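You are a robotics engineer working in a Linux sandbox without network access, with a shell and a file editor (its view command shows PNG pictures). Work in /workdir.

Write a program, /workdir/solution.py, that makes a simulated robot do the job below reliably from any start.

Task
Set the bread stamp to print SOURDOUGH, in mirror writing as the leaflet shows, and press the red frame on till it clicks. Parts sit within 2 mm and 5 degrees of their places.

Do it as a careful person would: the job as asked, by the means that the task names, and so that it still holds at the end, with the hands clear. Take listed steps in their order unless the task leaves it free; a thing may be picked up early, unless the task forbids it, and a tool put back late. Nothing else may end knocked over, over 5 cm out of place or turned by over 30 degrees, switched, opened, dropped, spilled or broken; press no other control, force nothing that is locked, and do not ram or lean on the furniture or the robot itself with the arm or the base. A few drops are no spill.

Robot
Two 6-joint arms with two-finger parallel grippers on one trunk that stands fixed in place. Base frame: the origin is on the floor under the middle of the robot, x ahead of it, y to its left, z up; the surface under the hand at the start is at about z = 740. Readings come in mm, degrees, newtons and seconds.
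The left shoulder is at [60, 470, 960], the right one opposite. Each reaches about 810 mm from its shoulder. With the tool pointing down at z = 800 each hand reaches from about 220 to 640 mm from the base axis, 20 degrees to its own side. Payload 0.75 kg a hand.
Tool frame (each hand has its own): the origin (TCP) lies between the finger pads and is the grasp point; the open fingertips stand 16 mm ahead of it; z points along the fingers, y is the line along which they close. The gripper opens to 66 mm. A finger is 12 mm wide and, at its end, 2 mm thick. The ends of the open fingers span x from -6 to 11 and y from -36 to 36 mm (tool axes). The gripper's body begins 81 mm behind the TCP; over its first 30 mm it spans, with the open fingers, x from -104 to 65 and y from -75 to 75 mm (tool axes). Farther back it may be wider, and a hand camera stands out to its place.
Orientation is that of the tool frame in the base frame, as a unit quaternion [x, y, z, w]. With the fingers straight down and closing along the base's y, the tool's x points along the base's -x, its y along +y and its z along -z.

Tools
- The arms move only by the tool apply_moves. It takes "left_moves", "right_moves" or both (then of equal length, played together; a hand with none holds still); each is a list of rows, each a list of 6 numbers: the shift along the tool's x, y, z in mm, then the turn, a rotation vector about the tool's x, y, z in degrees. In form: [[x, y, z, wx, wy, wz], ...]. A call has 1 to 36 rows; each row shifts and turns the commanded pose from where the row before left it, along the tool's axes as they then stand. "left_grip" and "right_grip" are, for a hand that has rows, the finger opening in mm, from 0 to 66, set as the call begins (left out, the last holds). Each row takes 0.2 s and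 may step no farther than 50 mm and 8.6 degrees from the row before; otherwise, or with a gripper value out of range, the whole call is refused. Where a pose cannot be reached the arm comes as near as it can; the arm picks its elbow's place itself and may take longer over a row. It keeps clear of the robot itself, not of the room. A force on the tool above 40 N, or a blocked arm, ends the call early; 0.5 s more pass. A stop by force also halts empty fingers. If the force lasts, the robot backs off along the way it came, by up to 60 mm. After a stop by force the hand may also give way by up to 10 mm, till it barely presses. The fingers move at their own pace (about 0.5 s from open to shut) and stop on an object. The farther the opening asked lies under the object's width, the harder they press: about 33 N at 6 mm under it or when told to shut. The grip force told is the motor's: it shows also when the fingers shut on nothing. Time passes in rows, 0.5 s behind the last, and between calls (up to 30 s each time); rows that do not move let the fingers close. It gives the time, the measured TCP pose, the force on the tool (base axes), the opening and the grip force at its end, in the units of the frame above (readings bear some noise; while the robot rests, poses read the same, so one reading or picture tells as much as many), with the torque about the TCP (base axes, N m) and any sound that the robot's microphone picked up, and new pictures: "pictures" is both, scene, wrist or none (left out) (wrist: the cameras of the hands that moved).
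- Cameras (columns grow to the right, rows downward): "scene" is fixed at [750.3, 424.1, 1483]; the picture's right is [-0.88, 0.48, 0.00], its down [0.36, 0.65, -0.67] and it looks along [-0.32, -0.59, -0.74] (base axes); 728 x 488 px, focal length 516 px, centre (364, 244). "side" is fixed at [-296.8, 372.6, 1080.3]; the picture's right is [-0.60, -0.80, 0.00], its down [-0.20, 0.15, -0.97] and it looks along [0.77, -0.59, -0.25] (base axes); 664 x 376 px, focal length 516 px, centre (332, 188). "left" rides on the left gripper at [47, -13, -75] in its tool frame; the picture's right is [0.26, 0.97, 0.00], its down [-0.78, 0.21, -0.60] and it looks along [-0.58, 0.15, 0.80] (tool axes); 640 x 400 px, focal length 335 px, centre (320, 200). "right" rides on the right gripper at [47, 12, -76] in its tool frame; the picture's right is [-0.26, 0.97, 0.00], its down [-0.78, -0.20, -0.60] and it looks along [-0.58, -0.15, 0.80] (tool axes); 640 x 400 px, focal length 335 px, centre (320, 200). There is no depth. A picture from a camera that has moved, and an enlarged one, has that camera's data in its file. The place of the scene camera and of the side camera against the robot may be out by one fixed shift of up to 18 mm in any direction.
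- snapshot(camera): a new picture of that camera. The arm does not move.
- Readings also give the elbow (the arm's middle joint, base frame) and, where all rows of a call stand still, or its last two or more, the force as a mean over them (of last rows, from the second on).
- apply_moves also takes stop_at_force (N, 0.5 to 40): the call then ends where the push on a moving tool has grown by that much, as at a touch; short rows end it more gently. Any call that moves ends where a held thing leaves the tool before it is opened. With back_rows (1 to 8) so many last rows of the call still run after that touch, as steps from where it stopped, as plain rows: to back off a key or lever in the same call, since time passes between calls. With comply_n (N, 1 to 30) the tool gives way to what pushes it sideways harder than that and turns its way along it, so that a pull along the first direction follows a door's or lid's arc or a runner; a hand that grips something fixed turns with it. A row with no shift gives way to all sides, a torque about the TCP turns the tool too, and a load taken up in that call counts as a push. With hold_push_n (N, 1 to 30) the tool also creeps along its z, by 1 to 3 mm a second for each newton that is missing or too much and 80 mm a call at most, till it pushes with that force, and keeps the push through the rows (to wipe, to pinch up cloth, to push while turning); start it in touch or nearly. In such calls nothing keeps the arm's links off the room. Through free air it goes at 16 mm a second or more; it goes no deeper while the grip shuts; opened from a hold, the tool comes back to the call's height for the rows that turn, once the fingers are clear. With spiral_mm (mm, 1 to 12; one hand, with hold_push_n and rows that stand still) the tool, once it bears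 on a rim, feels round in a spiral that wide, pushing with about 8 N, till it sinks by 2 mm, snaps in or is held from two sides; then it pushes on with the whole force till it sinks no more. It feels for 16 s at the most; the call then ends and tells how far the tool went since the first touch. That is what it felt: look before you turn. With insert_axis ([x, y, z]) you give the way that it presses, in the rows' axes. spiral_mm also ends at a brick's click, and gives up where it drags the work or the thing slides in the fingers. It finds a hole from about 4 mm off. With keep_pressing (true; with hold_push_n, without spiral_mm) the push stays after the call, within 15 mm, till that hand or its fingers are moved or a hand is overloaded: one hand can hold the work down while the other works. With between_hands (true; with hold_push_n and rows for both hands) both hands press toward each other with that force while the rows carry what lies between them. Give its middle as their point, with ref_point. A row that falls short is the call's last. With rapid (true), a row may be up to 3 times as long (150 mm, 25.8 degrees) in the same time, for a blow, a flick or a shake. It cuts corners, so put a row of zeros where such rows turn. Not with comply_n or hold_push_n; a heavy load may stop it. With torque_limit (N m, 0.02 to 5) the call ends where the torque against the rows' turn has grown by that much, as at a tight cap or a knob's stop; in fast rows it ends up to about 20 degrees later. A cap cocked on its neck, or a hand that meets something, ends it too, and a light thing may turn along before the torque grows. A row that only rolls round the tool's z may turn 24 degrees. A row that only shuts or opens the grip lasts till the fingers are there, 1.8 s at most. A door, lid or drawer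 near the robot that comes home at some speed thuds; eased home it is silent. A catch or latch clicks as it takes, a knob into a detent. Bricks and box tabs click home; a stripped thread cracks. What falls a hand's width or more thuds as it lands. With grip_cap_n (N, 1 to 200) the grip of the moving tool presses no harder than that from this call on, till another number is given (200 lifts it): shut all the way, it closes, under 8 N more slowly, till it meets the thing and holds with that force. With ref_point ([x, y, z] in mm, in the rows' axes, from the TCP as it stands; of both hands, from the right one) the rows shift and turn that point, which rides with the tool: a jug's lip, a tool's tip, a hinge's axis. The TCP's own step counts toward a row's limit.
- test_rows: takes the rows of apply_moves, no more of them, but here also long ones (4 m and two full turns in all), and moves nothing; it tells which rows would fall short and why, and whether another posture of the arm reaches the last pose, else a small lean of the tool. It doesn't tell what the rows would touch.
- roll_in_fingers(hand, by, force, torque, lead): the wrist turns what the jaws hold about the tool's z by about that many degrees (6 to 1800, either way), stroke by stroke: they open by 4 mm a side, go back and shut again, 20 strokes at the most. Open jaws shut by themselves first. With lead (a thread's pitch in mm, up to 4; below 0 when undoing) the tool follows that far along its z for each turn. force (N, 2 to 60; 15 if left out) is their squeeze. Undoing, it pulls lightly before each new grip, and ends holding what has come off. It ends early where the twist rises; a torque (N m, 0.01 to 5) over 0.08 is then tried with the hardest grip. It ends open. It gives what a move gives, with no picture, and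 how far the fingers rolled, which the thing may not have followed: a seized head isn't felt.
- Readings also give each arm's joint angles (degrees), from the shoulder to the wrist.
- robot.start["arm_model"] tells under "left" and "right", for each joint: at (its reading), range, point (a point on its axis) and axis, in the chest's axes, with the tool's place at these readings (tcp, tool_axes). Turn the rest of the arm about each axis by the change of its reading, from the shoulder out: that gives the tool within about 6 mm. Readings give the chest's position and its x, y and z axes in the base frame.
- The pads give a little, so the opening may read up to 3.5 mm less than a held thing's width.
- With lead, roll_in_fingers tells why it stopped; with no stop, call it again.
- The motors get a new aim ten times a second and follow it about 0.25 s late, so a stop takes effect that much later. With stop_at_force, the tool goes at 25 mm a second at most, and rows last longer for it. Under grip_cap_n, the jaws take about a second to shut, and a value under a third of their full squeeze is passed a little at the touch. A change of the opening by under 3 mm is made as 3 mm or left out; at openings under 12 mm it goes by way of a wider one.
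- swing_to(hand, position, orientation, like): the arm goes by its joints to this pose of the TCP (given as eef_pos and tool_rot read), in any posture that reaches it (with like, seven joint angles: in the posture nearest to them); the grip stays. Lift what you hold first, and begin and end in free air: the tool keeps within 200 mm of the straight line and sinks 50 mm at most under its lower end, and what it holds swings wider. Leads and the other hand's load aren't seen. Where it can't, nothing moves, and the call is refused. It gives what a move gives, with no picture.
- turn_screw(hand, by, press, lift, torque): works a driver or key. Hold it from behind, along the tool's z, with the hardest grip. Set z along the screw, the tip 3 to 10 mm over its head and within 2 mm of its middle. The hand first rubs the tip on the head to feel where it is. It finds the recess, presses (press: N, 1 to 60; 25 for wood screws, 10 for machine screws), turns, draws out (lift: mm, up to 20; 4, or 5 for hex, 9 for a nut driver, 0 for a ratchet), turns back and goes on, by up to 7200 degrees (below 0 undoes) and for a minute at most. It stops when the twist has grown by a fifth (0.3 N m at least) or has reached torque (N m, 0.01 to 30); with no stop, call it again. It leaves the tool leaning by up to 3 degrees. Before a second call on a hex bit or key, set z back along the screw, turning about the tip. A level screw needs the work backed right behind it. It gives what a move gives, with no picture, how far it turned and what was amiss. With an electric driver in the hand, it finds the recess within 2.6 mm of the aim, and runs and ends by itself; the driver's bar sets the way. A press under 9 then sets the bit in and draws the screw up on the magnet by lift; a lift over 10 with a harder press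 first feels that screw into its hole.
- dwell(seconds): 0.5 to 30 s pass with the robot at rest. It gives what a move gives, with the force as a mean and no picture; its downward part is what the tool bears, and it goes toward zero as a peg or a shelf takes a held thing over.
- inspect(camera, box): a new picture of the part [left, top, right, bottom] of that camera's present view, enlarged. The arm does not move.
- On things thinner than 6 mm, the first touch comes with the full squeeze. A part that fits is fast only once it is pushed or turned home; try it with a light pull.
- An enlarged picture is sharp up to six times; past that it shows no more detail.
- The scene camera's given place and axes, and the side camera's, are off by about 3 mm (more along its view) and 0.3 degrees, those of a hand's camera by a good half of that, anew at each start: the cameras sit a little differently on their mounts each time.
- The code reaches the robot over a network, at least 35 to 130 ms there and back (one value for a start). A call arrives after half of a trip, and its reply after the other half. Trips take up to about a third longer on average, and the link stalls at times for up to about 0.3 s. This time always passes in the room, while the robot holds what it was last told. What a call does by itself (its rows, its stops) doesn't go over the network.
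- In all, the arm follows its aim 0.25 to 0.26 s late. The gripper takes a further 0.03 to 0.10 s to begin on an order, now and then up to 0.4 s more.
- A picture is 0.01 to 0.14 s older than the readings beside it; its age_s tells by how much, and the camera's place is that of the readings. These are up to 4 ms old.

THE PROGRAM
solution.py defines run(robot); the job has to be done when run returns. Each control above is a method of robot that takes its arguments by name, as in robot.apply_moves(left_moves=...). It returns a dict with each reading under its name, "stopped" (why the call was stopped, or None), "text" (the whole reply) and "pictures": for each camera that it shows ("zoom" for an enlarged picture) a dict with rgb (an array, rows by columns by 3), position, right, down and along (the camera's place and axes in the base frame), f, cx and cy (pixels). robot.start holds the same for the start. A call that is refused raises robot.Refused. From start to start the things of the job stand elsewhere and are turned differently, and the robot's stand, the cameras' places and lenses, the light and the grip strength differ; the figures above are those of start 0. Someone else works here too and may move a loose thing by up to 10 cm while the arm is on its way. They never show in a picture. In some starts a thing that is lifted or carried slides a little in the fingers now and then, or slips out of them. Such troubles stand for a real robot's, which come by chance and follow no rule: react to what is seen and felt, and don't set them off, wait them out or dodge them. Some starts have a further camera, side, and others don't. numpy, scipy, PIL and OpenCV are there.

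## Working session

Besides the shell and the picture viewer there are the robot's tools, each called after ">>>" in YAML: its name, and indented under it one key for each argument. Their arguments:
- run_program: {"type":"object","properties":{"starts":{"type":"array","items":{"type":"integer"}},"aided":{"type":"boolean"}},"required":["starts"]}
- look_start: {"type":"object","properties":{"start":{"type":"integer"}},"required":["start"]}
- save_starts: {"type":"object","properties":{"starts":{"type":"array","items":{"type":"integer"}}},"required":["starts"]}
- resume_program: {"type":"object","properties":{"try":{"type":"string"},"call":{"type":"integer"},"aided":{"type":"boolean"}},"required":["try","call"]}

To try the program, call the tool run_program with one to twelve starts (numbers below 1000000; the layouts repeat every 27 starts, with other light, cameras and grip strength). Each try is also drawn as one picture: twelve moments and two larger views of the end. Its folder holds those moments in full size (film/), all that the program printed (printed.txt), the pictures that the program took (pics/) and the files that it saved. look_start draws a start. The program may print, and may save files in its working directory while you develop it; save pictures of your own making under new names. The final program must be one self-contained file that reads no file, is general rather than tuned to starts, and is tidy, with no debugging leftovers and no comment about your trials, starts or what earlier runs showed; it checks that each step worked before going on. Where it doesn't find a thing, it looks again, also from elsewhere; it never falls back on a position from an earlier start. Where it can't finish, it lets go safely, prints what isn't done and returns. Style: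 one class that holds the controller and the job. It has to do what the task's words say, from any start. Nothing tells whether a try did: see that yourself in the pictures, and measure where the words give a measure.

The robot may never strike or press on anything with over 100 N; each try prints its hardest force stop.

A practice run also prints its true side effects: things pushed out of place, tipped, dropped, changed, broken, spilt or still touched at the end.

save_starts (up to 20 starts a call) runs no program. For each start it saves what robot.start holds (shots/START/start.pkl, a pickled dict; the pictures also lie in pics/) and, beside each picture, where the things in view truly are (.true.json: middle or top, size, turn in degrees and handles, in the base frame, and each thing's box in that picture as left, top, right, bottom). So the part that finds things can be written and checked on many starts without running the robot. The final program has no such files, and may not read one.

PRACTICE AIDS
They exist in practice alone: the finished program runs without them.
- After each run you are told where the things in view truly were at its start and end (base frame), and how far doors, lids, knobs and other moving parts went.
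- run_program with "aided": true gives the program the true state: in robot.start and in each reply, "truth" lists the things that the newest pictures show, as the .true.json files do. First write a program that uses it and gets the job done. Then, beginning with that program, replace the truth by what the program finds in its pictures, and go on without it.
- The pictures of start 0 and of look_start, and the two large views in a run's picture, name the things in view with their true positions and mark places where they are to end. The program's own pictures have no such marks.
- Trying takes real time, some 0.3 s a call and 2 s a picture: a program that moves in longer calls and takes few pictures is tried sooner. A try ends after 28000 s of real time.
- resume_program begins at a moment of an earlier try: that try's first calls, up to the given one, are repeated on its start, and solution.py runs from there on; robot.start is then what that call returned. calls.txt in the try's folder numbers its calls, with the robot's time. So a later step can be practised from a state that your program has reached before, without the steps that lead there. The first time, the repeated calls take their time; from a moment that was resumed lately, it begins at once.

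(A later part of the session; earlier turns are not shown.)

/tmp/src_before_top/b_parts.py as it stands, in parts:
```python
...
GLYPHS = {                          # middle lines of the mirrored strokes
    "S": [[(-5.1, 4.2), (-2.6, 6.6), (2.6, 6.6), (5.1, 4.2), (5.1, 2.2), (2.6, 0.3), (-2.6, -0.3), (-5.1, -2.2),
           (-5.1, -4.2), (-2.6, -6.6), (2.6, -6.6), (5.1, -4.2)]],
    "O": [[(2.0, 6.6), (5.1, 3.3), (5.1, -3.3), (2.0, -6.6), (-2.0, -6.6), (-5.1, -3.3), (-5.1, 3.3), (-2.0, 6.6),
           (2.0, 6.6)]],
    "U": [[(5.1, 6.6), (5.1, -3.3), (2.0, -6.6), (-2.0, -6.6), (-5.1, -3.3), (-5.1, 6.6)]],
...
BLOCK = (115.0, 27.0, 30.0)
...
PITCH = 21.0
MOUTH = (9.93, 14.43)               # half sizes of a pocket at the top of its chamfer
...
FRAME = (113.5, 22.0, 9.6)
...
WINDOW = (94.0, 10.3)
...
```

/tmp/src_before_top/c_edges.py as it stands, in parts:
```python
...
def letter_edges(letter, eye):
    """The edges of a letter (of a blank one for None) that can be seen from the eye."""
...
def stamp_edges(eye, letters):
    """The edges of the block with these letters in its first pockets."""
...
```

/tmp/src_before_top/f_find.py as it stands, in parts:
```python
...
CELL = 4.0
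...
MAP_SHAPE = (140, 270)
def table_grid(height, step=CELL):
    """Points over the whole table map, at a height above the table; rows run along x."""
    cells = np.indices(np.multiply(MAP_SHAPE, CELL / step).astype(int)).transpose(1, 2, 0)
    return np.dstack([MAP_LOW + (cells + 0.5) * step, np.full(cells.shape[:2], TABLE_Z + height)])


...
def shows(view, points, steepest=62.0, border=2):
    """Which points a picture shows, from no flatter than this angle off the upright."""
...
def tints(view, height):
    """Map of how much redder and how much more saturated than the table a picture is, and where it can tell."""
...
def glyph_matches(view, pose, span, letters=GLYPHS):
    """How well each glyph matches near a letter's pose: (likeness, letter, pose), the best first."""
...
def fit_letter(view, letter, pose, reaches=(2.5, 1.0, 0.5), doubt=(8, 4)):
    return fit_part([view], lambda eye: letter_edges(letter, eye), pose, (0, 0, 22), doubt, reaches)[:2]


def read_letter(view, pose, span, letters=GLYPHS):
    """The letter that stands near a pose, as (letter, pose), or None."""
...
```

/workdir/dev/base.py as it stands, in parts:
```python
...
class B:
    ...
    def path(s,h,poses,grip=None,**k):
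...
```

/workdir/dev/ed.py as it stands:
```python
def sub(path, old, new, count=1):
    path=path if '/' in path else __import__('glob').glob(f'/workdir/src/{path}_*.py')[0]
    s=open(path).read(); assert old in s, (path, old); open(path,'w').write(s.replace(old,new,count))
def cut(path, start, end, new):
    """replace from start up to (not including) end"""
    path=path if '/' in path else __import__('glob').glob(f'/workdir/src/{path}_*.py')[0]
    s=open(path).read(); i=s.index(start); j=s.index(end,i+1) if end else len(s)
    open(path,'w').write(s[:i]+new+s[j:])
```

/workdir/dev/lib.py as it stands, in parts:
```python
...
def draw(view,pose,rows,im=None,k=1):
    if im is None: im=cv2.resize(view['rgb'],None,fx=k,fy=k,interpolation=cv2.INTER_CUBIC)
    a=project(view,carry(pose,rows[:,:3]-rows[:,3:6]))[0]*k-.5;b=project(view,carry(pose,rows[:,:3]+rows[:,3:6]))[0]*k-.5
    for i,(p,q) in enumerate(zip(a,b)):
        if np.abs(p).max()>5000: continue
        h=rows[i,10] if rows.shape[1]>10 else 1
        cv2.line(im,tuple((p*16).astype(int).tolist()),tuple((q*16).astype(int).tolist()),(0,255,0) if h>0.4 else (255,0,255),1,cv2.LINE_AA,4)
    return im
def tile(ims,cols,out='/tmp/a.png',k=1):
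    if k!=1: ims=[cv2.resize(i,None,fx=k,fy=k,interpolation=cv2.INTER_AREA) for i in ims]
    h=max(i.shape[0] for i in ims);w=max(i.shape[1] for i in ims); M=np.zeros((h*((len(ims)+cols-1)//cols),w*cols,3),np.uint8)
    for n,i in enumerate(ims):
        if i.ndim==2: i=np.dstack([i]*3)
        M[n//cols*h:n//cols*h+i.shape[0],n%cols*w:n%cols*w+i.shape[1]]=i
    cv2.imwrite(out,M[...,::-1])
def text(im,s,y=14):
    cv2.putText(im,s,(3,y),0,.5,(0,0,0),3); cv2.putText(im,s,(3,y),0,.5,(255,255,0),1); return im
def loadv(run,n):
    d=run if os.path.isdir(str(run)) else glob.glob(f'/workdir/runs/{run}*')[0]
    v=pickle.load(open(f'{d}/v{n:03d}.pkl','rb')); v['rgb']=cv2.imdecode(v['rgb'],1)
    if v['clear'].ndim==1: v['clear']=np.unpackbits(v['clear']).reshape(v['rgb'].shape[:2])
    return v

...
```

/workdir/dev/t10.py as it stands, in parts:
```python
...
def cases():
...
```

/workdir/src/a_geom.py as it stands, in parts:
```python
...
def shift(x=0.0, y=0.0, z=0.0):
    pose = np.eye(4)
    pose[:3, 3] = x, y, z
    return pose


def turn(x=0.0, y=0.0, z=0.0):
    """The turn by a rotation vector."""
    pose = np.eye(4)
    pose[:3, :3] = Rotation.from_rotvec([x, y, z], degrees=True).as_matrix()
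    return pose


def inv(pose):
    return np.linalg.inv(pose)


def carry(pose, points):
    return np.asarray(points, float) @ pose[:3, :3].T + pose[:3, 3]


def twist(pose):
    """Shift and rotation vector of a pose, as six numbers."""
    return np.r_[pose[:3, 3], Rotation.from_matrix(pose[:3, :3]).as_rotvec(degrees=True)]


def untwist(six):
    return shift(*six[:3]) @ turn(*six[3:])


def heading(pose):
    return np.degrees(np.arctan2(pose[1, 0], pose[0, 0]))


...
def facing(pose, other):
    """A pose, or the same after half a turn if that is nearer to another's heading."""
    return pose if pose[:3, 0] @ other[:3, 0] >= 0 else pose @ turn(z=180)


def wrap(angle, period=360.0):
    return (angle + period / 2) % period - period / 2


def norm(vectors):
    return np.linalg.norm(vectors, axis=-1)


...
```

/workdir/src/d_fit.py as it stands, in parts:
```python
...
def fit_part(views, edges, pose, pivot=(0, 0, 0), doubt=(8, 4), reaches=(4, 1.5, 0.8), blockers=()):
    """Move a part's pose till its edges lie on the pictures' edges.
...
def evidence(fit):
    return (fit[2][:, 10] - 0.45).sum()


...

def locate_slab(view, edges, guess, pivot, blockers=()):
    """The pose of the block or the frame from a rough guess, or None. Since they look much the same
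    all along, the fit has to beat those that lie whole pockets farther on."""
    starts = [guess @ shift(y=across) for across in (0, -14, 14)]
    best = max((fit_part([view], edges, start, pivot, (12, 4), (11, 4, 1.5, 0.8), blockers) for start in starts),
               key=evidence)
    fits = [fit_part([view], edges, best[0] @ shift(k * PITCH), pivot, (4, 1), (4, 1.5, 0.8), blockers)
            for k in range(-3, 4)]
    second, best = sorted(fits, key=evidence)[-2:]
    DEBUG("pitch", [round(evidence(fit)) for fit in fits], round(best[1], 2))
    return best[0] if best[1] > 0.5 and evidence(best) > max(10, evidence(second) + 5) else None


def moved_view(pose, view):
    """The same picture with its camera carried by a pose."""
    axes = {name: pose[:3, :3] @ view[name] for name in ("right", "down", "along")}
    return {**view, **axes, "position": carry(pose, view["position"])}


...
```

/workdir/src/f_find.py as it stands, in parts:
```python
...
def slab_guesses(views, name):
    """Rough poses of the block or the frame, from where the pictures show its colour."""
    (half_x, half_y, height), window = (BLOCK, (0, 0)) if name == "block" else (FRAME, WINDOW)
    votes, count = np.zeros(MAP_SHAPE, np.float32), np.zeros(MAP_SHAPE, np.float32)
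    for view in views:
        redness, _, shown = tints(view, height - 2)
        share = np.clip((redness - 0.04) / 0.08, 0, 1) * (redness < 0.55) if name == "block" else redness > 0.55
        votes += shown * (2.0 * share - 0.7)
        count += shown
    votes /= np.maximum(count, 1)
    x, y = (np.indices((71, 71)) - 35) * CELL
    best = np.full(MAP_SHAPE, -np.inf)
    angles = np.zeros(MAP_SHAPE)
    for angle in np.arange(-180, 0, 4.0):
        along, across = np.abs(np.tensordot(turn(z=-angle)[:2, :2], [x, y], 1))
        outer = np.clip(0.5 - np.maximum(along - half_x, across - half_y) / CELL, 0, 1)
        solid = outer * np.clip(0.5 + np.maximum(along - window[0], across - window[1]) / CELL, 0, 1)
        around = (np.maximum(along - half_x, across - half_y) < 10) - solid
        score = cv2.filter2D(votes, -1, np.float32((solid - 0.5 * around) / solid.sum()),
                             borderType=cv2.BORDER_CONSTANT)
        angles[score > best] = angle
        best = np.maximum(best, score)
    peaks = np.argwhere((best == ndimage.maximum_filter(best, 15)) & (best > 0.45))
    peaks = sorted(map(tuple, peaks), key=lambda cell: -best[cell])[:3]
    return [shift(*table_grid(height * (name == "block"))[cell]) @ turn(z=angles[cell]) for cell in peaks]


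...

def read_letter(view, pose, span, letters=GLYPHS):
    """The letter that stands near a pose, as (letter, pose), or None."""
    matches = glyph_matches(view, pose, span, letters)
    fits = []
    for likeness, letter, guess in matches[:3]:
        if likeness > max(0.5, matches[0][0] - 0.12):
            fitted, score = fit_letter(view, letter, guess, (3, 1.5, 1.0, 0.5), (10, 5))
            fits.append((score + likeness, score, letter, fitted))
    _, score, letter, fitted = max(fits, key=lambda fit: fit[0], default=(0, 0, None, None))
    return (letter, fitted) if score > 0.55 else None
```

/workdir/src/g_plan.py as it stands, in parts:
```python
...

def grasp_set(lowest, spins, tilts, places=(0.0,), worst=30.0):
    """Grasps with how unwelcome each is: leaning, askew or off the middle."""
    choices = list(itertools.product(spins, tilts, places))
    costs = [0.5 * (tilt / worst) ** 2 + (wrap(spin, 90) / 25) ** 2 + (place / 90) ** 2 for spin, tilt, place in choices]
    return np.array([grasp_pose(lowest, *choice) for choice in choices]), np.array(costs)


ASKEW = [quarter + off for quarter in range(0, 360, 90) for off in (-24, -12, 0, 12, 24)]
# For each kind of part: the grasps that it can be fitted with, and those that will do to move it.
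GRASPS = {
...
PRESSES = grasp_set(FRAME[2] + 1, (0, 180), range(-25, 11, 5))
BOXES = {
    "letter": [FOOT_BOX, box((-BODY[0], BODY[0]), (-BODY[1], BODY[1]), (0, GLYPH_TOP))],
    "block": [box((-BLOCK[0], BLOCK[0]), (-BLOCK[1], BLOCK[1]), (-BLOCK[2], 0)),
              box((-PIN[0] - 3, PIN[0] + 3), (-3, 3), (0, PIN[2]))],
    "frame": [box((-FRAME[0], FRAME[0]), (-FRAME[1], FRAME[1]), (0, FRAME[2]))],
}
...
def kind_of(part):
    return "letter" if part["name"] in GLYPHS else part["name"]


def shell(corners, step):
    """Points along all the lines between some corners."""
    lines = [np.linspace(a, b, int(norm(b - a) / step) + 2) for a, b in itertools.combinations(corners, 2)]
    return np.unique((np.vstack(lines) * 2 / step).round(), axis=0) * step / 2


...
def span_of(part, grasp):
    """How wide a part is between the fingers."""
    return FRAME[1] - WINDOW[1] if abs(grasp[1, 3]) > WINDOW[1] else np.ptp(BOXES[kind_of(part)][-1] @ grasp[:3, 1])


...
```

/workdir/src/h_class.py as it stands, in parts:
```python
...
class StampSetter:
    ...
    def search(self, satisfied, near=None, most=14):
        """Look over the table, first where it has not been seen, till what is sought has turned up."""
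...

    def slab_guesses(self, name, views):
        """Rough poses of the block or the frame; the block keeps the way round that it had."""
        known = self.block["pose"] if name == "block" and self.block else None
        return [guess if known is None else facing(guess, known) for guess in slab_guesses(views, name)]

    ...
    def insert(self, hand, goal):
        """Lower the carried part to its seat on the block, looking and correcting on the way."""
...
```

```bash
cd /workdir; ls -la /tmp/cases.pkl; cat > dev/t12.py <<'E'
exec(open('/workdir/dev/lib.py').read())
def DEBUG(*a): pass
C=pickle.load(open('/tmp/cases.pkl','rb')); rng=np.random.default_rng(1); R=[]
t0=time.time()
for c in C:
    e=lambda eye: stamp_edges(eye,c['seated']); P=shift(*c['pivot'])
    for k in range(6):
        d=rng.uniform(-1,1,6)*(14,14,6,5,5,4)
        f=fit_part([c],e,c['true']@P@untwist(d)@inv(P),c['pivot'],(12,4),(11,4,1.5,.8),c['blk'])
        err=twist(inv(c['true']@P)@f[0]@P); ex=wrap(err[0],21)
        R.append((len(c['seated']),max(abs(ex),abs(err[1]))<2.5 and abs(err[2])<4, abs(err[0])<3,f[1],evidence(f),len(f[2]),*d))
R=np.array(R); np.save('/tmp/R.npy',R); print((time.time()-t0)/len(R))
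ok=(R[:,1]>0); ex=ok&(R[:,2]>0)
print(ok.mean(),ex.mean())
for nm,m in(('exact',ex),('pitch',ok&~ex),('wrong',~ok)): print(nm,m.sum(),np.percentile(R[m,3],[0,5,25,50,75,95,100]),np.percentile(R[m,4],[0,5,25,50,75,95,100]))
for j,nm in enumerate('x y z rx ry rz'.split()):
    a=np.abs(R[:,6+j]); q=np.percentile(a,[0,25,50,75,100]); print(nm,[round(ok[(a>=lo)&(a<=hi)].mean(),2) for lo,hi in zip(q,q[1:])])
E
OMP_NUM_THREADS=1 python3 dev/t12.py
```

```text
-rw-r--r-- 1 agent agent 98644252 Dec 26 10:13 /tmp/cases.pkl
0.1321744132373068
0.6822916666666666 0.5763888888888888
exact 332 [0.27 0.77 0.82 0.85 0.87 0.9  0.92] [-59.82  27.51  99.77 136.67 154.66 179.76 201.13]
pitch 61 [0.38 0.44 0.54 0.59 0.66 0.74 0.74] [-31.18  -1.9   22.71  49.97  60.43  85.46 114.77]
wrong 183 [0.18 0.22 0.27 0.34 0.4  0.47 0.59] [-141.2   -91.49  -59.49  -36.74  -14.41    3.21   23.6 ]
x [np.float64(0.82), np.float64(0.81), np.float64(0.62), np.float64(0.49)]
y [np.float64(0.81), np.float64(0.82), np.float64(0.69), np.float64(0.41)]
z [np.float64(0.72), np.float64(0.72), np.float64(0.67), np.float64(0.62)]
rx [np.float64(0.69), np.float64(0.65), np.float64(0.72), np.float64(0.67)]
ry [np.float64(0.68), np.float64(0.73), np.float64(0.67), np.float64(0.65)]
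rz [np.float64(0.73), np.float64(0.69), np.float64(0.65), np.float64(0.66)]
```

```bash
cd /workdir; grep -n -B6 -A1 "Setback" runs/022_start6/printed.txt | head -30 | cut -c1-170; for r in 022_start7 022_start9 022_start32 021_start5; do echo == $r; grep -B4 -A0 "Setback" runs/$r/printed.txt | cut -c1-150;  grep -A40 "Setback" runs/$r/printed.txt | grep -m2 TAKE; done; grep -n "inspect\|snapshot" runs/022_start6/calls.txt | awk -F: '{print NR, $2}' | sed -n 86,96p | cut -c1-100
```

```text
200-      v86 seated [0.   0.   0.66 0.81 0.83 0.   0.   0.   0.  ]
201-      checkpoint 215 step
202-TAKE left O [629.  84.] 3 spin -12 tilt -42 x -7 q [-41.  73.  45.  45.  31. -64.] cpu 46.0
203-   t=310.6 #217 r n=16 err [ 1.4  -0.19 -1.74] q [-0.01  0.57 -0.17 -0.13 -0.01 -0.07] F [6.4, 0.6, 0.8]
204-   t=315.8 #219 l n=17 err [-4.27 -1.28 -3.  ] q [-0.26 -0.23  0.85 -0.18 -0.24  0.03] F [-1.7, 1.1, 4.2]
205-   t=317.8 #221 l n=3 err [ 0.59  1.45 -1.5 ] q [ 0.06  0.31 -0.5  -0.43  0.68  0.11] F [-10.6, 9.8, 5.2]
206:Setback: the O is not where it was
207-      checkpoint 222 step
--
211-   t=333.2 #231 l n=3 err [ 1.48  4.23 -5.14] q [ 0.4   0.52 -0.26 -0.4   0.25  0.49] F [-5.1, 6.8, 2.7]
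212-   t=335.4 #233 l n=5 err [-1.11  2.17 -4.1 ] q [ 0.01  0.33 -0.08  0.08  0.54 -0.12] F [-11.4, 9.8, 4.7]
213-   t=336.8 #234 l n=2 err [-1.13 -0.43 -2.61] q [-0.03  0.22 -0.05 -0.37  0.01  0.4 ] F [4.0, -4.2, -5.4]
214-   t=339.9 #236 l n=3 err [-1.6  1.6 -2.5] q [ 0.03 -0.03  0.35 -0.18  0.23 -0.  ] F [3.9, -4.2, -5.4]
215-   width 18.1
216-   t=344.1 #238 l n=12 err [-0.29  0.59 -0.69] q [-0.   -0.12  0.48  0.57 -0.46 -0.69] F [-0.2, -2.8, 3.9]
217:Setback: the O cannot be made out in the fingers
218-      checkpoint 239 step
--
391-      v140 off [ 0.17 -0.68  1.21 -0.76 -0.13 -0.69]
392-   t=555.3 #383 l n=1 err [ 0.  -0.2  0.6] q [-0.    0.1  -0.35  0.04  0.37  0.06] F [-6.2, 5.0, 0.4]
393-   t=558.7 #385 l n=5 err [ 1.2 -0.5 -2.8] q [-0.02  0.79 -1.06  0.3   0.49 -0.13] F [-0.1, 0.5, -5.9]
394-      v141 block 0.84 389
395-      v141 seated [0.   0.   0.   0.   0.   0.   0.87 0.85 0.9 ]
396-      checkpoint 386 step
397:Setback: no way found to take the frame
398-      checkpoint 386 step
399:Setback: no way found to take the frame
400-      checkpoint 386 step
401:Setback: no way found to take the frame
402-      checkpoint 386 step
== 022_start7
      checkpoint 116 step
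TAKE right S [324. -16.] 0 spin -0 tilt -5 x -1 q [60. 56. 68.  0. 50. 60.] cpu 34.3
   t=164.4 #118 l n=18 err [ 0.6  -0.89 -2.02] q [-0.05  0.38  0.05 -0.15 -0.16  0.32] F [3.3, -0.6, 0.2]
   t=169.5 #120 r n=16 err [ 0.76  0.2  -0.12] q [-0.03 -0.08  0.2  -0.09 -0.44 -0.35] F [1.3, 2.9, 3.6]
Setback: the S is not where it was
TAKE right S [325.  52.] 167 spin -0 tilt 10 x 2 q [  65.   74.   32.   -6.   73. -101.] cpu 38.5
TAKE right O [378.  35.] 99 spin -0 tilt -10 x -2 q [ 54.  69.  42.  13.  62. -50.] cpu 41.2
== 022_start9
      checkpoint 78 step
TAKE right O [381.  26.] -128 spin 180 tilt -10 x 2 q [58. 64. 51. -2. 54.  6.] cpu 22.1
   t=115.7 #80 r n=23 err [-0.87 -0.63 -0.37] q [ 0.04 -0.21  0.48 -0.02 -0.27  0.42] F [0.0, 0.6, 3.7]
   t=117.8 #82 r n=4 err [ 1.25 -0.4   0.31] q [-0.14 -0.05  0.05  0.04 -0.13 -0.15] F [0.8, 1.4, 2.6]
Setback: the O is not where it was
TAKE left O [493. 168.] -95 spin -0 tilt -0 x -0 q [-34.  61.  58.  -4.  63.  63.] cpu 22.9
TAKE right O [348.   8.] 90 spin -0 tilt -0 x -0 q [ 59.  65.  47.   1.  67. -32.] cpu 23.5
== 022_start32
TAKE left O [568.  50.] 128 spin 180 tilt -28 x 5 q [-37.  69.  46. -11.  36.  21.] cpu 42.0
   t=354.2 #234 r n=15 err [-1.1   0.4  -4.25] q [ 0.14  0.55  0.33 -0.01  0.04 -0.24] F [0.7, 0.6, -3.6]
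   t=359.3 #236 l n=16 err [-3.17  1.68 -2.92] q [-0.04 -0.25  0.88 -0.04 -0.02  0.26] F [-7.3, 5.4, 1.6]
   t=361.5 #238 l n=3 err [-2.57 -0.73 -1.91] q [-0.12  0.07  0.11 -0.32  0.28  0.25] F [0.9, -1.5, 3.8]
Setback: the O is not where it was
--
   t=366.2 #241 l n=12 err [ 0.4  -0.4  -4.31] q [ 0.03  0.16  0.53 -0.13 -0.65 -0.43] F [9.3, -6.3, 0.6]
TAKE left O [568.  50.] 128 spin 180 tilt -28 x 5 q [-37.  69.  48. -12.  34.  23.] cpu 44.6
   t=372.4 #245 l n=12 err [ 0.97  1.54 -0.92] q [ 0.11  0.14 -0.18  0.3   0.23 -0.39] F [1.0, 0.2, 3.5]
   t=374.8 #247 l n=3 err [-1.04  1.23 -0.73] q [-0.03 -0.29  0.71  0.21 -0.42 -0.16] F [1.0, -1.8, 3.5]
Setback: the O is not where it was
TAKE left O [568.  50.] 128 spin 180 tilt -28 x 5 q [-37.  69.  48. -12.  34.  23.] cpu 44.6
TAKE left O [568.  50.] 128 spin 180 tilt -28 x 5 q [-37.  69.  48. -12.  34.  23.] cpu 47.6
== 021_start5
      v121 wiggle
      v122 block 0.67 197
      v122 off [ 0.49  0.33  6.98 -0.83 -0.59 -0.18]
      v122 wiggle
Setback: the D would not go into its place
--
   t=539.1 #346 l n=5 err [-2.27  1.07 -3.84] q [ 0.01  0.32 -0.18 -0.13  0.77 -0.02] F [-12.3, 8.3, 2.8]
   t=540.5 #347 l n=2 err [-0.31  0.48 -2.66] q [-0.03  0.29 -0.14  0.31  0.08 -0.18] F [3.0, -2.7, -5.2]
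   t=543.1 #349 l n=1 err [-0.1 -0.   0. ] q [ 0.05  0.05 -0.12 -0.27  0.2   0.31] F [-3.2, 1.1, -0.1]
   t=546.5 #351 l n=5 err [-1.7  0.4 -4.8] q [-0.02  0.31  0.2  -0.22 -0.03  0.35] F [2.0, -1.9, -5.4]
Setback: the fingers did not close well on the O
TAKE right D [ 444. -376.] -60 spin -0 tilt -0 x -0 q [ 14.  40. 100.  -2.  39.  75.] cpu 51.3
TAKE left O [575.  47.] 129 spin 180 tilt -28 x 5 q [-37.  70.  45. -11.  36.  21.] cpu 59.9
86 215 305.1 s inspect
87 220 315.9 s inspect
88 222 317.9 s inspect
89 225 323.6 s snapshot
90 226 324.9 s inspect
91 227 325.1 s inspect
92 230 331.2 s inspect
93 232 333.3 s inspect
94 239 344.2 s inspect
95 242 350.3 s inspect
96 252 369.1 s inspect
```

```bash
cd /workdir; cat > dev/vn.py <<'E'
import re,sys
def before_setbacks(run):
    """view numbers of the last picture before each setback"""
    calls=[l.split() for l in open(f'/workdir/runs/{run}/calls.txt')]
    pics=[int(c[0]) for c in calls if len(c)>3 and c[3] in('inspect','snapshot')]
    L=open(f'/workdir/runs/{run}/printed.txt').read().split('\n'); out=[]
    for i,l in enumerate(L):
        if l.startswith('Setback'):
            m=re.search(r'checkpoint (\d+)',L[i+1])
            if m: out.append((sum(p<=int(m[1]) for p in pics),l[9:]))
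    return out
E
cat > dev/t13.py <<'E'
exec(open('/workdir/dev/lib.py').read()); sys.path.insert(0,'dev')
from vn import *
ims=[]
for run in ('022_start6','022_start9','022_start32'):
    for n,l in before_setbacks(run)[:2]:
        if 'frame' in l: continue
        for k in (n-1,n):
            v=loadv(run,k); im=cv2.resize(v['rgb'],(480,300)); ims.append(text(im,f'{run} v{k} {l[:25] if k==n else ""}'))
tile(ims,4,k=.8)
E
python3 dev/t13.py
```

```text
(no output)
```

View /tmp/a.png

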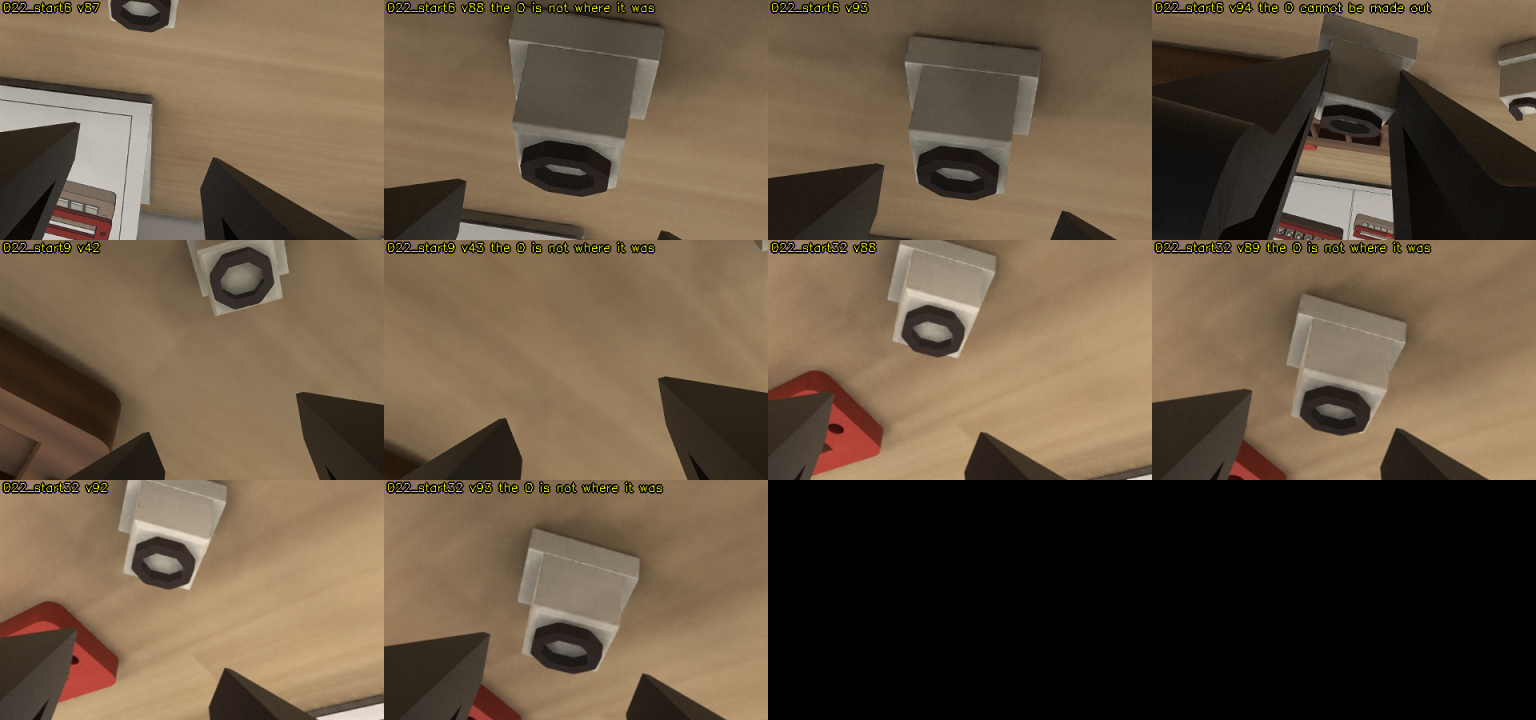

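```bash
cd /workdir; cat > dev/t14.py <<'E'
exec(open('/workdir/dev/lib.py').read())
ims=[]
for run,n,g in (('022_start6',88,(629,84,3)),('022_start6',93,(628,83,3)),('022_start32',89,(568,50,128)),('022_start32',93,(568,50,128)),('022_start6',94,None)):
    v=loadv(run,n)
    guess=shift(g[0],g[1],740)@turn(z=g[2]) if g else v['tool']@v['load']['grip']
    m=glyph_matches(v,guess,24 if g else 9,'O'); p,sc=fit_letter(v,'O',m[0][2],(3,1.5,1,.5),(10,5))
    s=v['position']-guess[:3,3]; print(run,n,'slant',round(np.degrees(np.arccos(s[2]/norm(s)))),round(m[0][0],2),twist(inv(guess)@m[0][2]),round(sc,2),twist(inv(guess)@p))
    if not g:
        p,sc=fit_letter(v,'O',guess); print(sc,twist(inv(guess)@p))
    f=fit_part([v],lambda e:letter_edges('O',e),p,(0,0,22),(8,4),(.5,))
    ims.append(draw(v,f[0],f[2]))
tile(ims,3,k=.7)
E
python3 dev/t14.py
```

```text
022_start6 88 slant 54 0.64 [-12.    -8.25   0.     0.     0.    50.  ] 0.3 [-9.49 -8.84 -1.65  2.06  1.74 50.27]
022_start6 93 slant 48 0.7 [-8.25 -6.    0.    0.    0.    0.  ] 0.86 [-6.61 -6.18 -0.09 -0.07 -0.76 -1.29]
022_start32 89 slant 42 0.73 [  0.75  -2.25   0.     0.     0.   150.  ] 0.27 [ -0.15  -1.1   -0.84  -0.24  -5.33 151.94]
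022_start32 93 slant 42 0.73 [ -0.    -2.25   0.     0.     0.   140.  ] 0.32 [  0.42  -1.27  -0.18  -0.36  -5.5  138.94]
022_start6 94 slant 53 0.55 [-1.5   0.75  0.   -0.    0.   -0.  ] 0.5 [-2.86 -0.31  0.28 -1.84 -0.47 -2.66]
0.4941230218192806 [-2.74 -0.41  0.34 -1.8  -0.49 -2.  ]
```

View /tmp/a.png

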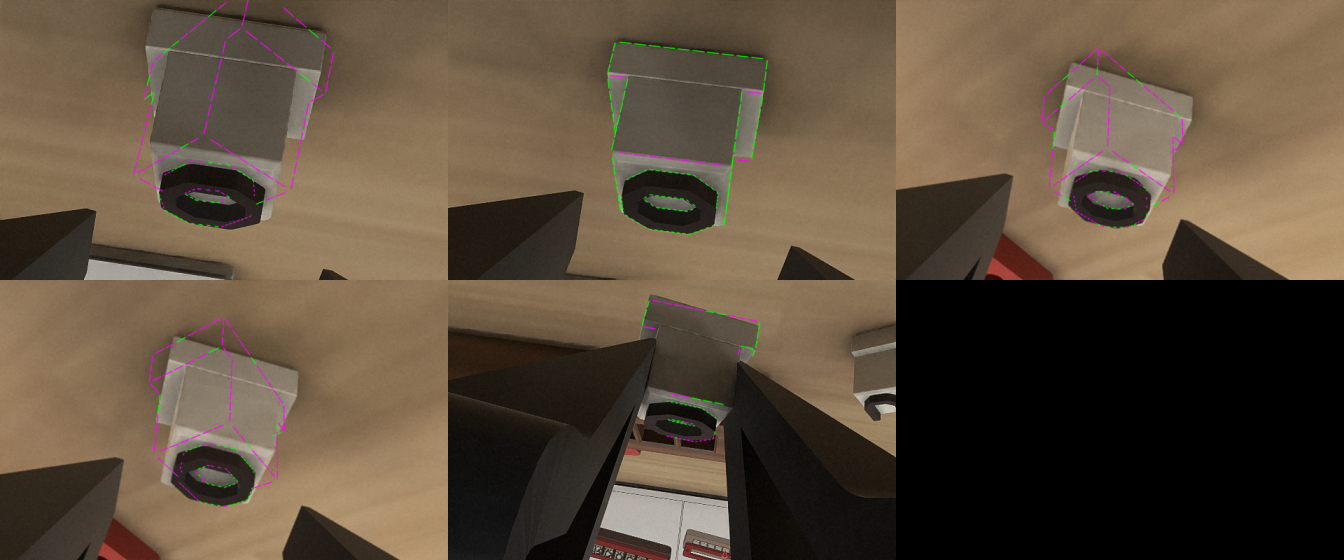

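```bash
cd /workdir; cat > /tmp/e1.py <<'E'
import sys; sys.path.insert(0,'/workdir/dev')
from ed import *
cut('d','def locate_slab','def moved_view','''def locate_slab(view, edges, guess, pivot, blockers=()):
    """The pose of the block or the frame from a rough guess, or None. Since they look much the same
    all along, the fit has to beat those that lie whole pockets farther on."""
    fits = []
    for across, along in itertools.product((0, -10, 10, -20, 20), (0, -10, 10)):
        fits.append(fit_part([view], edges, guess @ shift(along, across), pivot, (12, 4), (11, 4, 1.5, 0.8), blockers))
        if fits[-1][1] > 0.65 and evidence(fits[-1]) > 15:
            break
    nearest = max(fits, key=evidence)[0]
    fits = [fit_part([view], edges, nearest @ shift(k * PITCH), pivot, (4, 1), (4, 1.5, 0.8), blockers)
            for k in range(-3, 4)]
    second, best = sorted(fits, key=evidence)[-2:]
    DEBUG("pitch", [round(evidence(fit)) for fit in fits], round(best[1], 2))
    return best[0] if best[1] > 0.55 and evidence(best) > max(10, evidence(second) + 5) else None


''')
cut('f','def read_letter',None,'''def read_letter(view, pose, span, letters=GLYPHS):
    """The letter that stands near a pose, as (letter, pose), or None."""
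    matches = glyph_matches(view, pose, span, letters)
    fits = []
    for likeness, letter, guess in matches[:3]:
        if likeness < max(0.45, matches[0][0] - 0.12):
            break
        # A round glyph seen at a slant tells little of its heading.
        for angle in (0, 30, -30, 60, -60, 90) if letter == "O" else (0, 20, -20):
            fitted, score = fit_letter(view, letter, guess @ turn(z=angle), (3, 1.5, 1.0, 0.5), (10, 5))
            fits.append((score + likeness, score, letter, fitted))
            if score > 0.7:
                break
    _, score, letter, fitted = max(fits, key=lambda fit: fit[0], default=(0, 0, None, None))
    return (letter, fitted) if score > 0.55 else None
''')
sub('g','''def grasp_set(lowest, spins, tilts, places=(0.0,), worst=30.0):
    """Grasps with how unwelcome each is: leaning, askew or off the middle."""
    choices = list(itertools.product(spins, tilts, places))
    costs = [0.5 * (tilt / worst) ** 2''','''def grasp_set(lowest, *families):
    """Grasps for all the (spins, tilts, places) given, with how unwelcome each is: leaning, askew or off the middle."""
    choices = [choice for family in families for choice in itertools.product(*family)]
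    costs = [0.5 * (tilt / 30) ** 2''')
cut('g','# For each kind of part','BOXES = {','''END_BAR = (FRAME[0] + WINDOW[0]) / 2
# For each kind of part: the grasps that it can be fitted with, and those that will do to move it.
GRASPS = {
    "letter": (grasp_set(11.5, ((0, 180), range(-30, 31, 5), [0])), grasp_set(11.5, (ASKEW, range(-49, 50, 7), [0]))),
    "frame": (grasp_set(2.5, ((0, 180), range(-25, 1, 5), range(-15, 16, 15))),
              grasp_set(2.5, ((0, 180), range(-42, 43, 7), range(-90, 91, 18)),
                        ((90, 270), range(-35, 36, 7), (-END_BAR, END_BAR)))),
}
PRESSES = grasp_set(FRAME[2] + 1, ((0, 180), range(-25, 11, 5), [0]))
''')
sub('g','''    return FRAME[1] - WINDOW[1] if abs(grasp[1, 3]) > WINDOW[1] else np.ptp(BOXES[kind_of(part)][-1] @ grasp[:3, 1])''',
'''    if part["name"] == "frame" and abs(grasp[0, 1]) > 0.9:
        return FRAME[0] - WINDOW[0]
    return np.ptp(BOXES[kind_of(part)][-1] @ grasp[:3, 1])''')
E
python3 /tmp/e1.py; cat > dev/t15.py <<'E'
exec(open('/workdir/dev/lib.py').read())
def DEBUG(*a): pass
C=pickle.load(open('/tmp/cases.pkl','rb')); rng=np.random.default_rng(1); R=[]
t0=time.time()
for c in C:
    e=lambda eye: stamp_edges(eye,c['seated']); P=shift(*c['pivot'])
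    for k in range(2):
        d=rng.uniform(-1,1,6)*(25,25,8,6,6,6)
        f=locate_slab(c,e,c['true']@P@untwist(d)@inv(P),c['pivot'],c['blk'])
        err=None if f is None else twist(inv(c['true']@P)@f@P)
        r='none' if f is None else 'ok' if np.abs(err[:2]).max()<2.5 else 'wrong'
        R.append(r)
        if r!='ok': print(c['run'],c['n'],c['seated'],c['load']['name'],r,d,err)
print({r:R.count(r) for r in set(R)},(time.time()-t0)/len(R))
E
OMP_NUM_THREADS=1 python3 dev/t15.py
```

```text
022_start32 123 SOURDOU G wrong [-17.66  23.67  -3.75   4.71   4.86  -5.72] [-0.5   3.08  1.76  5.97  0.65 -1.36]
{'ok': 191, 'wrong': 1} 1.5254530397554238
```

```bash
cd /workdir; ls runs/022_start10/v*.pkl | wc -l; cat > dev/t16.py <<'E'
exec(open('/workdir/dev/lib.py').read())
ims=[]
for n in range(135,175):
    v=loadv('022_start10',n)
    if v['f']>400: continue
    r,s,sh=tints(v,28); m=(np.clip(r*4+.3,0,1)*255*sh).astype(np.uint8)[20:110,80:224]
    ims+= [text(cv2.resize(v['rgb'],(320,200)),str(n)),cv2.resize(m,(320,200))]
    if len(ims)>=16: break
tile(ims,4)
E
python3 dev/t16.py
```

```text
368
```

View /tmp/a.png

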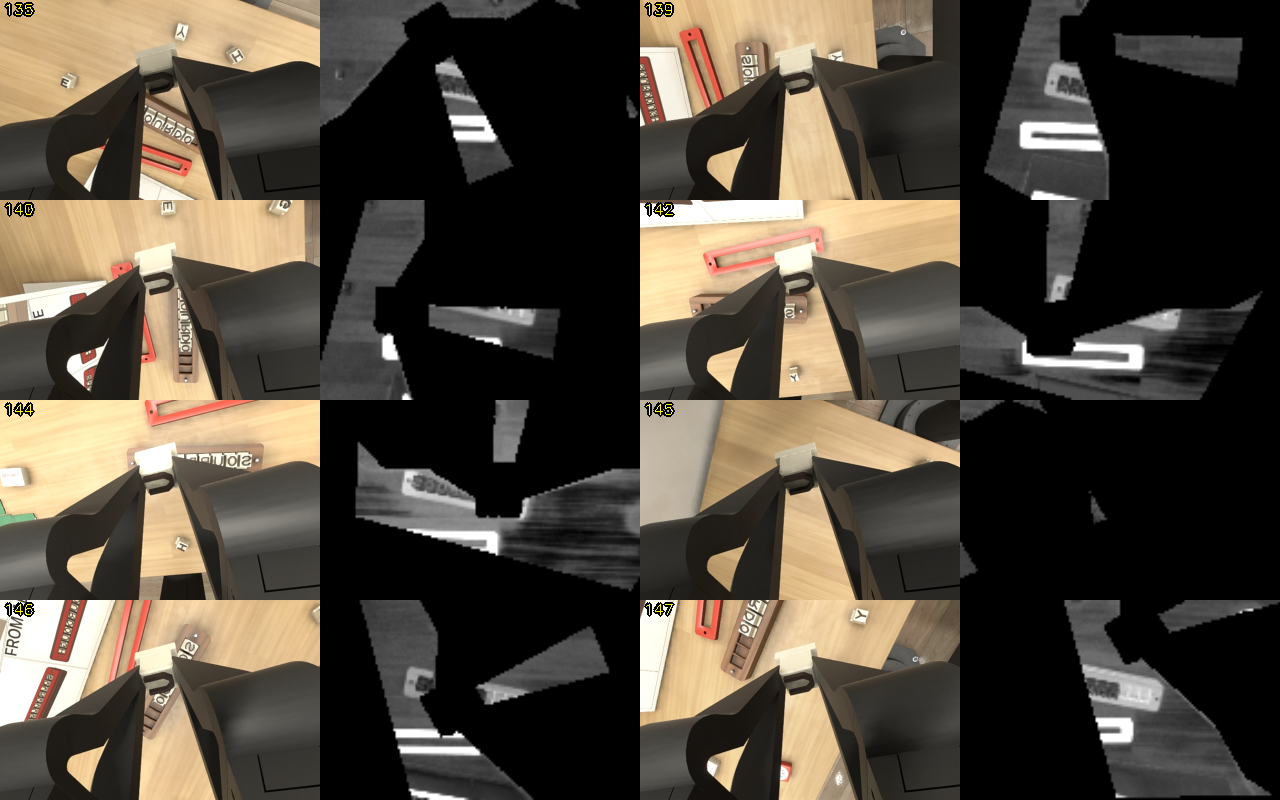

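```bash
cd /workdir; cat > /tmp/e2.py <<'E'
import sys; sys.path.insert(0,'/workdir/dev')
from ed import *
cut('f','def slab_guesses','    peaks = np.argwhere((best','''def slab_guesses(views, name, filled=False):
    """Rough poses of the block or the frame, from where the pictures show its colour.
    The middle of a block that has letters in it may have any colour."""
    half_x, half_y, height = BLOCK if name == "block" else FRAME
    window = WINDOW if name == "frame" else (WINDOW[0], MOUTH[1]) if filled else (0, 0)
    votes, count = np.zeros(MAP_SHAPE, np.float32), np.zeros(MAP_SHAPE, np.float32)
    for view in views:
        redness, _, shown = tints(view, height - 2)
        share = np.clip((redness - 0.04) / 0.08, 0, 1) if name == "block" else redness > 0.55
        votes += shown * (2.0 * share * (name == "frame" or filled or redness < 0.55) - 0.7)
        count += shown
    votes /= np.maximum(count, 1)
    x, y = (np.indices((71, 71)) - 35) * CELL
    best = np.full(MAP_SHAPE, -np.inf)
    angles = np.zeros(MAP_SHAPE)
    for angle in np.arange(-180, 0, 4.0):
        along, across = np.abs(np.tensordot(turn(z=-angle)[:2, :2], [x, y], 1))
        outer = np.clip(0.5 - np.maximum(along - half_x, across - half_y) / CELL, 0, 1)
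        solid = outer * np.clip(0.5 + np.maximum(along - window[0], across - window[1]) / CELL, 0, 1)
        around = (np.maximum(along - half_x, across - half_y) < 10) - (solid if name == "frame" else outer)
        score = cv2.filter2D(votes, -1, np.float32((solid - 0.5 * around) / solid.sum()),
                             borderType=cv2.BORDER_CONSTANT)
        angles[score > best] = angle
        best = np.maximum(best, score)
''')
E
python3 /tmp/e2.py; cat > dev/t17.py <<'E'
exec(open('/workdir/dev/lib.py').read())
def DEBUG(*a): print(*a,end=' ')
def find(views,name,seated,known,old=False):
    edges=(lambda e:stamp_edges(e,seated)) if name=='block' else frame_edges
    G=lambda vs:[facing(g,known) for g in slab_guesses(vs,name,bool(seated))]
    outline=shell(BOXES[name][0]*(1,1,0),10)
    for guess in G(views):
        view=max(views,key=lambda e:shows(e,carry(guess,outline)).sum())
        guess=min(G([view]),key=lambda p:norm(p[:3,3]-guess[:3,3]),default=guess)
        print('vis',shows(view,carry(guess,outline)).mean().round(2),'guess',twist(inv(known)@guess)[[0,1,5]],end=' ')
        p=locate_slab(view,edges,guess,(0,0,0))
        if p is not None: return twist(inv(known)@p)
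if len(sys.argv)>1:
  for d in sorted(glob.glob('runs/02[12]*')):
    O,L,B,F=pickle.load(open(d+'/ov.pkl','rb'))
    for p in (B,F): print(d[5:],p['name'],end=' '); print(find(O,p['name'],'',p['pose']))
else:
  V=[v for v in (loadv('022_start10',n) for n in range(135,165)) if v['f']<400]
  for v in V: print(v['n'],end=' '); print(find([v],'block','SOURDO',v['block']['pose']))
  print(find(V[:4],'block','SOURDO',v['block']['pose']))
E
export OMP_NUM_THREADS=1; python3 dev/t17.py 1 & python3 dev/t17.py > /tmp/o2; wait; cat /tmp/o2
```

```text
021_start1 block vis 1.0 guess [ 0.08 -0.7   1.26] pitch [37, 58, 80, 134, 78, 53, 28] 0.76 [ 0.01 -0.01 -0.21  0.85 -0.4  -0.  ]
021_start1 frame vis 1.0 guess [ 2.27 -2.67 -1.29] pitch [38, 52, 80, 128, 74, 51, 42] 0.92 [-0.15  0.58 -4.3   1.53  0.75  0.24]
021_start2 block vis 0.91 guess [ 2.26 -2.33  1.47] pitch [75, 89, 106, 143, 106, 88, 71] 0.78 [-0.05 -0.   -1.31  0.92  0.02 -0.03]
021_start2 frame vis 0.97 guess [2.46 0.04 0.38] pitch [58, 70, 90, 124, 72, 51, 30] 0.93 [-0.14  0.38 -4.21  1.83  1.24  0.12]
021_start4 block vis 0.82 guess [ 1.05 -0.75  1.11] pitch [33, 64, 94, 125, 102, 90, 77] 0.78 [-0.03  0.02 -2.21  1.11 -0.12 -0.04]
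021_start4 frame vis 0.97 guess [ 1.66 -3.81  0.89] pitch [51, 63, 77, 120, 76, 53, 34] 0.92 [-0.11  0.55 -4.91  1.4   1.47  0.23]
021_start5 block vis 1.0 guess [ 0.17  0.94 -0.85] pitch [26, 46, 65, 117, 72, 44, 21] 0.73 [-0.01  0.   -2.   -0.11  0.45  0.01]
021_start5 frame vis 0.91 guess [ 0.34 -3.72 -0.09] pitch [50, 63, 77, 111, 69, 48, 30] 0.91 [-0.26  0.69 -6.11  1.33  0.93  0.23]
022_start10 block vis 0.86 guess [ 1.71 -0.48 -0.62] pitch [14, 26, 45, 82, 41, 23, 0] 0.68 [-0.03  0.   -3.07  0.03 -0.13  0.  ]
022_start10 frame vis 1.0 guess [ 1.32 -2.14  0.27] pitch [38, 49, 65, 113, 66, 41, 23] 0.86 [ 0.01  0.34 -2.99  1.32  1.22  0.19]
022_start11 block vis 0.97 guess [-0.66 -1.34 -0.86] pitch [52, 76, 106, 152, 107, 75, 41] 0.8 [ 0.02 -0.01 -0.4   1.   -0.27  0.01]
135 None
139 vis 0.63 guess [37.68 79.16 11.02] pitch [-58, -92, -109, -129, -144, -177, -213] 0.26 vis 0.78 guess [120.43  94.19  11.02] pitch [-170, -196, -217, -187, -169, -147, -121] 0.16 vis 0.38 guess [ 79.   220.09   3.02] pitch [14, 11, 10, 12, 12, 9, 4] 0.75 None
140 None
142 vis 0.82 guess [ 34.37 111.24   7.02] pitch [-230, -227, -223, -193, -192, -217, -239] 0.13 None
144 vis 0.51 guess [16.73 -7.79  3.02] pitch [-158, -124, -42, 115, -24, -74, -74] 0.62 [14.56 -7.19 -4.84 -0.62 -2.71  1.18]
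145 None
146 None
147 vis 0.59 guess [ 31.12 -16.78   3.02] pitch [-49, -19, 40, 173, 63, 20, 9] 0.8 [ 24.97 -10.74 -10.23  -1.81  -4.02   0.95]
149 None
150 None
151 None
152 None
153 vis 0.82 guess [ 27.48 105.54  11.02] pitch [-260, -267, -263, -216, -265, -279, -283] 0.22 None
154 None
156 None
158 vis 0.66 guess [55.37 91.46 11.02] pitch [-175, -165, -144, -111, -89, -61, -33] 0.26 vis 0.76 guess [-11.79  80.04  11.02] pitch [-139, -165, -159, -158, -162, -151, -115] 0.27 vis 0.66 guess [-84.99 219.13  -4.98] pitch [8, 6, -16, -37, -91, -90, -118] 0.58 None
159 vis 0.73 guess [ 42.17 113.04  11.02] pitch [-107, -76, -50, -33, -21, -15, -10] 0.34 vis 0.62 guess [ 5.33  6.   -0.98] pitch [-48, -13, 30, 150, 15, -44, -46] 0.7 [-0.38  6.86  0.29 -0.05  0.47 -0.33]
161 vis 0.55 guess [35.88 86.96 15.02] pitch [-32, -60, -90, -109, -122, -155, -185] 0.29 vis 0.59 guess [-14.24 214.96   3.02] pitch [-27, -46, -53, -53, -76, -122, -173] 0.35 None
163 vis 0.83 guess [ 36.17 103.45  11.02] pitch [-263, -256, -246, -248, -266, -276, -287] 0.18 None
164 vis 0.51 guess [ 28.97 134.63  11.02] pitch [-2, -2, -6, -36, -65, -111, -154] 0.38 None
vis 0.63 guess [37.68 79.16 11.02] pitch [-58, -92, -109, -129, -144, -177, -213] 0.26 NoneTraceback (most recent call last):
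  File "/workdir/dev/t17.py", line 16, in <module>
    for p in (B,F): print(d[5:],p['name'],end=' '); print(find(O,p['name'],'',p['pose']))
                                ~^^^^^^^^
TypeError: 'NoneType' object is not subscriptable
```

```bash
cd /workdir; cat > /tmp/e3.py <<'E'
import sys; sys.path.insert(0,'/workdir/dev')
from ed import *
cut('f','def slab_guesses','    votes /= np.max','''def slab_guesses(views, name, height, filled=False):
    """Rough poses of the block or the frame at a height above the table, from where the pictures show
    its colour. The middle of a block that has letters in it may have any colour."""
    half_x, half_y, _ = BLOCK if name == "block" else FRAME
    window = WINDOW if name == "frame" else (WINDOW[0], MOUTH[1]) if filled else (0, 0)
    votes, count = np.zeros(MAP_SHAPE, np.float32), np.zeros(MAP_SHAPE, np.float32)
    for view in views:
        redness, _, shown = tints(view, height + FRAME[2] * (name == "frame") - 2)
        share = np.clip((redness - 0.04) / 0.08, 0, 1) * (redness < 0.55) if name == "block" else redness > 0.55
        votes += shown * (2.0 * share - 0.7)
        count += shown
''')
sub('f','table_grid(height * (name == "block"))[cell]','table_grid(height)[cell]')
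E
python3 /tmp/e3.py; sed -i 's/slab_guesses(vs,name,bool(seated))/slab_guesses(vs,name,30*(name=="block"),bool(seated))/; s/for p in (B,F):/for p in filter(None,(B,F)):/; s/runs\/02\[12\]/runs\/022/' dev/t17.py; export OMP_NUM_THREADS=1; python3 dev/t17.py 1 & python3 dev/t17.py > /tmp/o2; wait; cat /tmp/o2
cat > dev/t18.py <<'E'
exec(open('/workdir/dev/lib.py').read())
O,L,B,F=pickle.load(open('runs/022_start11/ov.pkl','rb')); ims=[]
for v in O[:8]:
    r,s,sh=tints(v,8); m=(np.clip(r,0,1)*255*sh).astype(np.uint8)[30:120,50:194]
    ims+= [cv2.resize(v['rgb'],(320,200)),text(cv2.resize(np.dstack([m]*3),(320,200)),str([(g[:2,3].round().tolist()) for g in slab_guesses([v],'frame',0)]))]
print(len(O),[g[:2,3] for g in slab_guesses(O,'frame',0)])
tile(ims,4)
E
python3 dev/t18.py
```

```text
022_start10 block vis 0.86 guess [ 1.71 -0.48 -0.62] pitch [14, 26, 45, 82, 41, 23, 0] 0.68 [-0.03  0.   -3.07  0.03 -0.13  0.  ]
022_start10 frame vis 1.0 guess [ 1.32 -2.14  0.27] pitch [38, 49, 65, 113, 66, 41, 23] 0.86 [ 0.01  0.34 -2.99  1.32  1.22  0.19]
022_start11 block vis 0.97 guess [-0.66 -1.34 -0.86] pitch [52, 76, 106, 152, 107, 75, 41] 0.8 [ 0.02 -0.01 -0.4   1.   -0.27  0.01]
022_start32 block vis 1.0 guess [ 1.38  0.21 -0.43] pitch [37, 53, 71, 126, 78, 52, 28] 0.75 [ 0.04 -0.01  3.44 -0.85 -0.66 -0.  ]
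022_start32 frame vis 0.96 guess [ 1.89 -6.29  0.56] pitch [54, 67, 82, 118, 70, 52, 33] 0.92 [-0.15  0.51 -5.78  1.06  0.5   0.15]
022_start6 block vis 1.0 guess [ 0.16 -1.32 -1.27] pitch [38, 54, 70, 118, 68, 44, 17] 0.73 [ 0.01 -0.01  0.22 -0.06 -0.26  0.  ]
022_start6 frame vis 1.0 guess [ 1.48 -2.89  0.25] pitch [21, 41, 65, 116, 65, 40, 28] 0.87 [ 0.02  0.12 -2.88  1.02  0.18  0.  ]
022_start7 block vis 0.88 guess [ 4.94 -8.73 -0.09] pitch [14, 33, 58, 104, 56, 26, -6] 0.74 [ 3.79 -2.55 -0.43  1.69 -0.39 -1.15]
022_start7 frame vis 0.96 guess [-1.29 -2.32 -1.25] pitch [34, 56, 77, 130, 90, 75, 65] 0.97 [ 0.47  0.46 -5.57  2.6  -1.13 -0.08]
022_start9 block vis 0.69 guess [ 3.39 -1.02  1.12] pitch [23, 33, 45, 72, 39, 28, 8] 0.71 [ 0.04  0.02  0.11  0.66 -0.32 -0.01]
022_start9 frame vis 1.0 guess [0.15 1.01 1.86] pitch [54, 65, 86, 135, 83, 54, 31] 0.94 [ 0.16 -0.04  1.73 -0.29 -1.11 -0.01]
135 None
139 None
140 None
142 vis 0.82 guess [ 30.48 110.34  11.02] pitch [-230, -230, -229, -192, -194, -230, -230] 0.15 None
144 vis 0.51 guess [16.73 -7.79  3.02] pitch [-158, -124, -42, 115, -24, -74, -74] 0.62 [14.56 -7.19 -4.84 -0.62 -2.71  1.18]
145 None
146 None
147 vis 0.59 guess [ 31.12 -16.78   3.02] pitch [-49, -19, 40, 173, 63, 20, 9] 0.8 [ 24.97 -10.74 -10.23  -1.81  -4.02   0.95]
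149 None
150 None
151 None
152 None
153 vis 0.79 guess [ 19.68 103.74  11.02] pitch [-259, -266, -266, -249, -262, -280, -284] 0.19 None
154 None
156 None
158 None
159 vis 0.62 guess [ 5.33  6.   -0.98] pitch [-48, -13, 30, 150, 15, -44, -46] 0.7 [-0.38  6.86  0.29 -0.05  0.47 -0.33]
161 None
163 vis 0.82 guess [ 32.28 102.55  11.02] pitch [-261, -263, -258, -244, -264, -279, -292] 0.18 None
164 None
None
14 []
```

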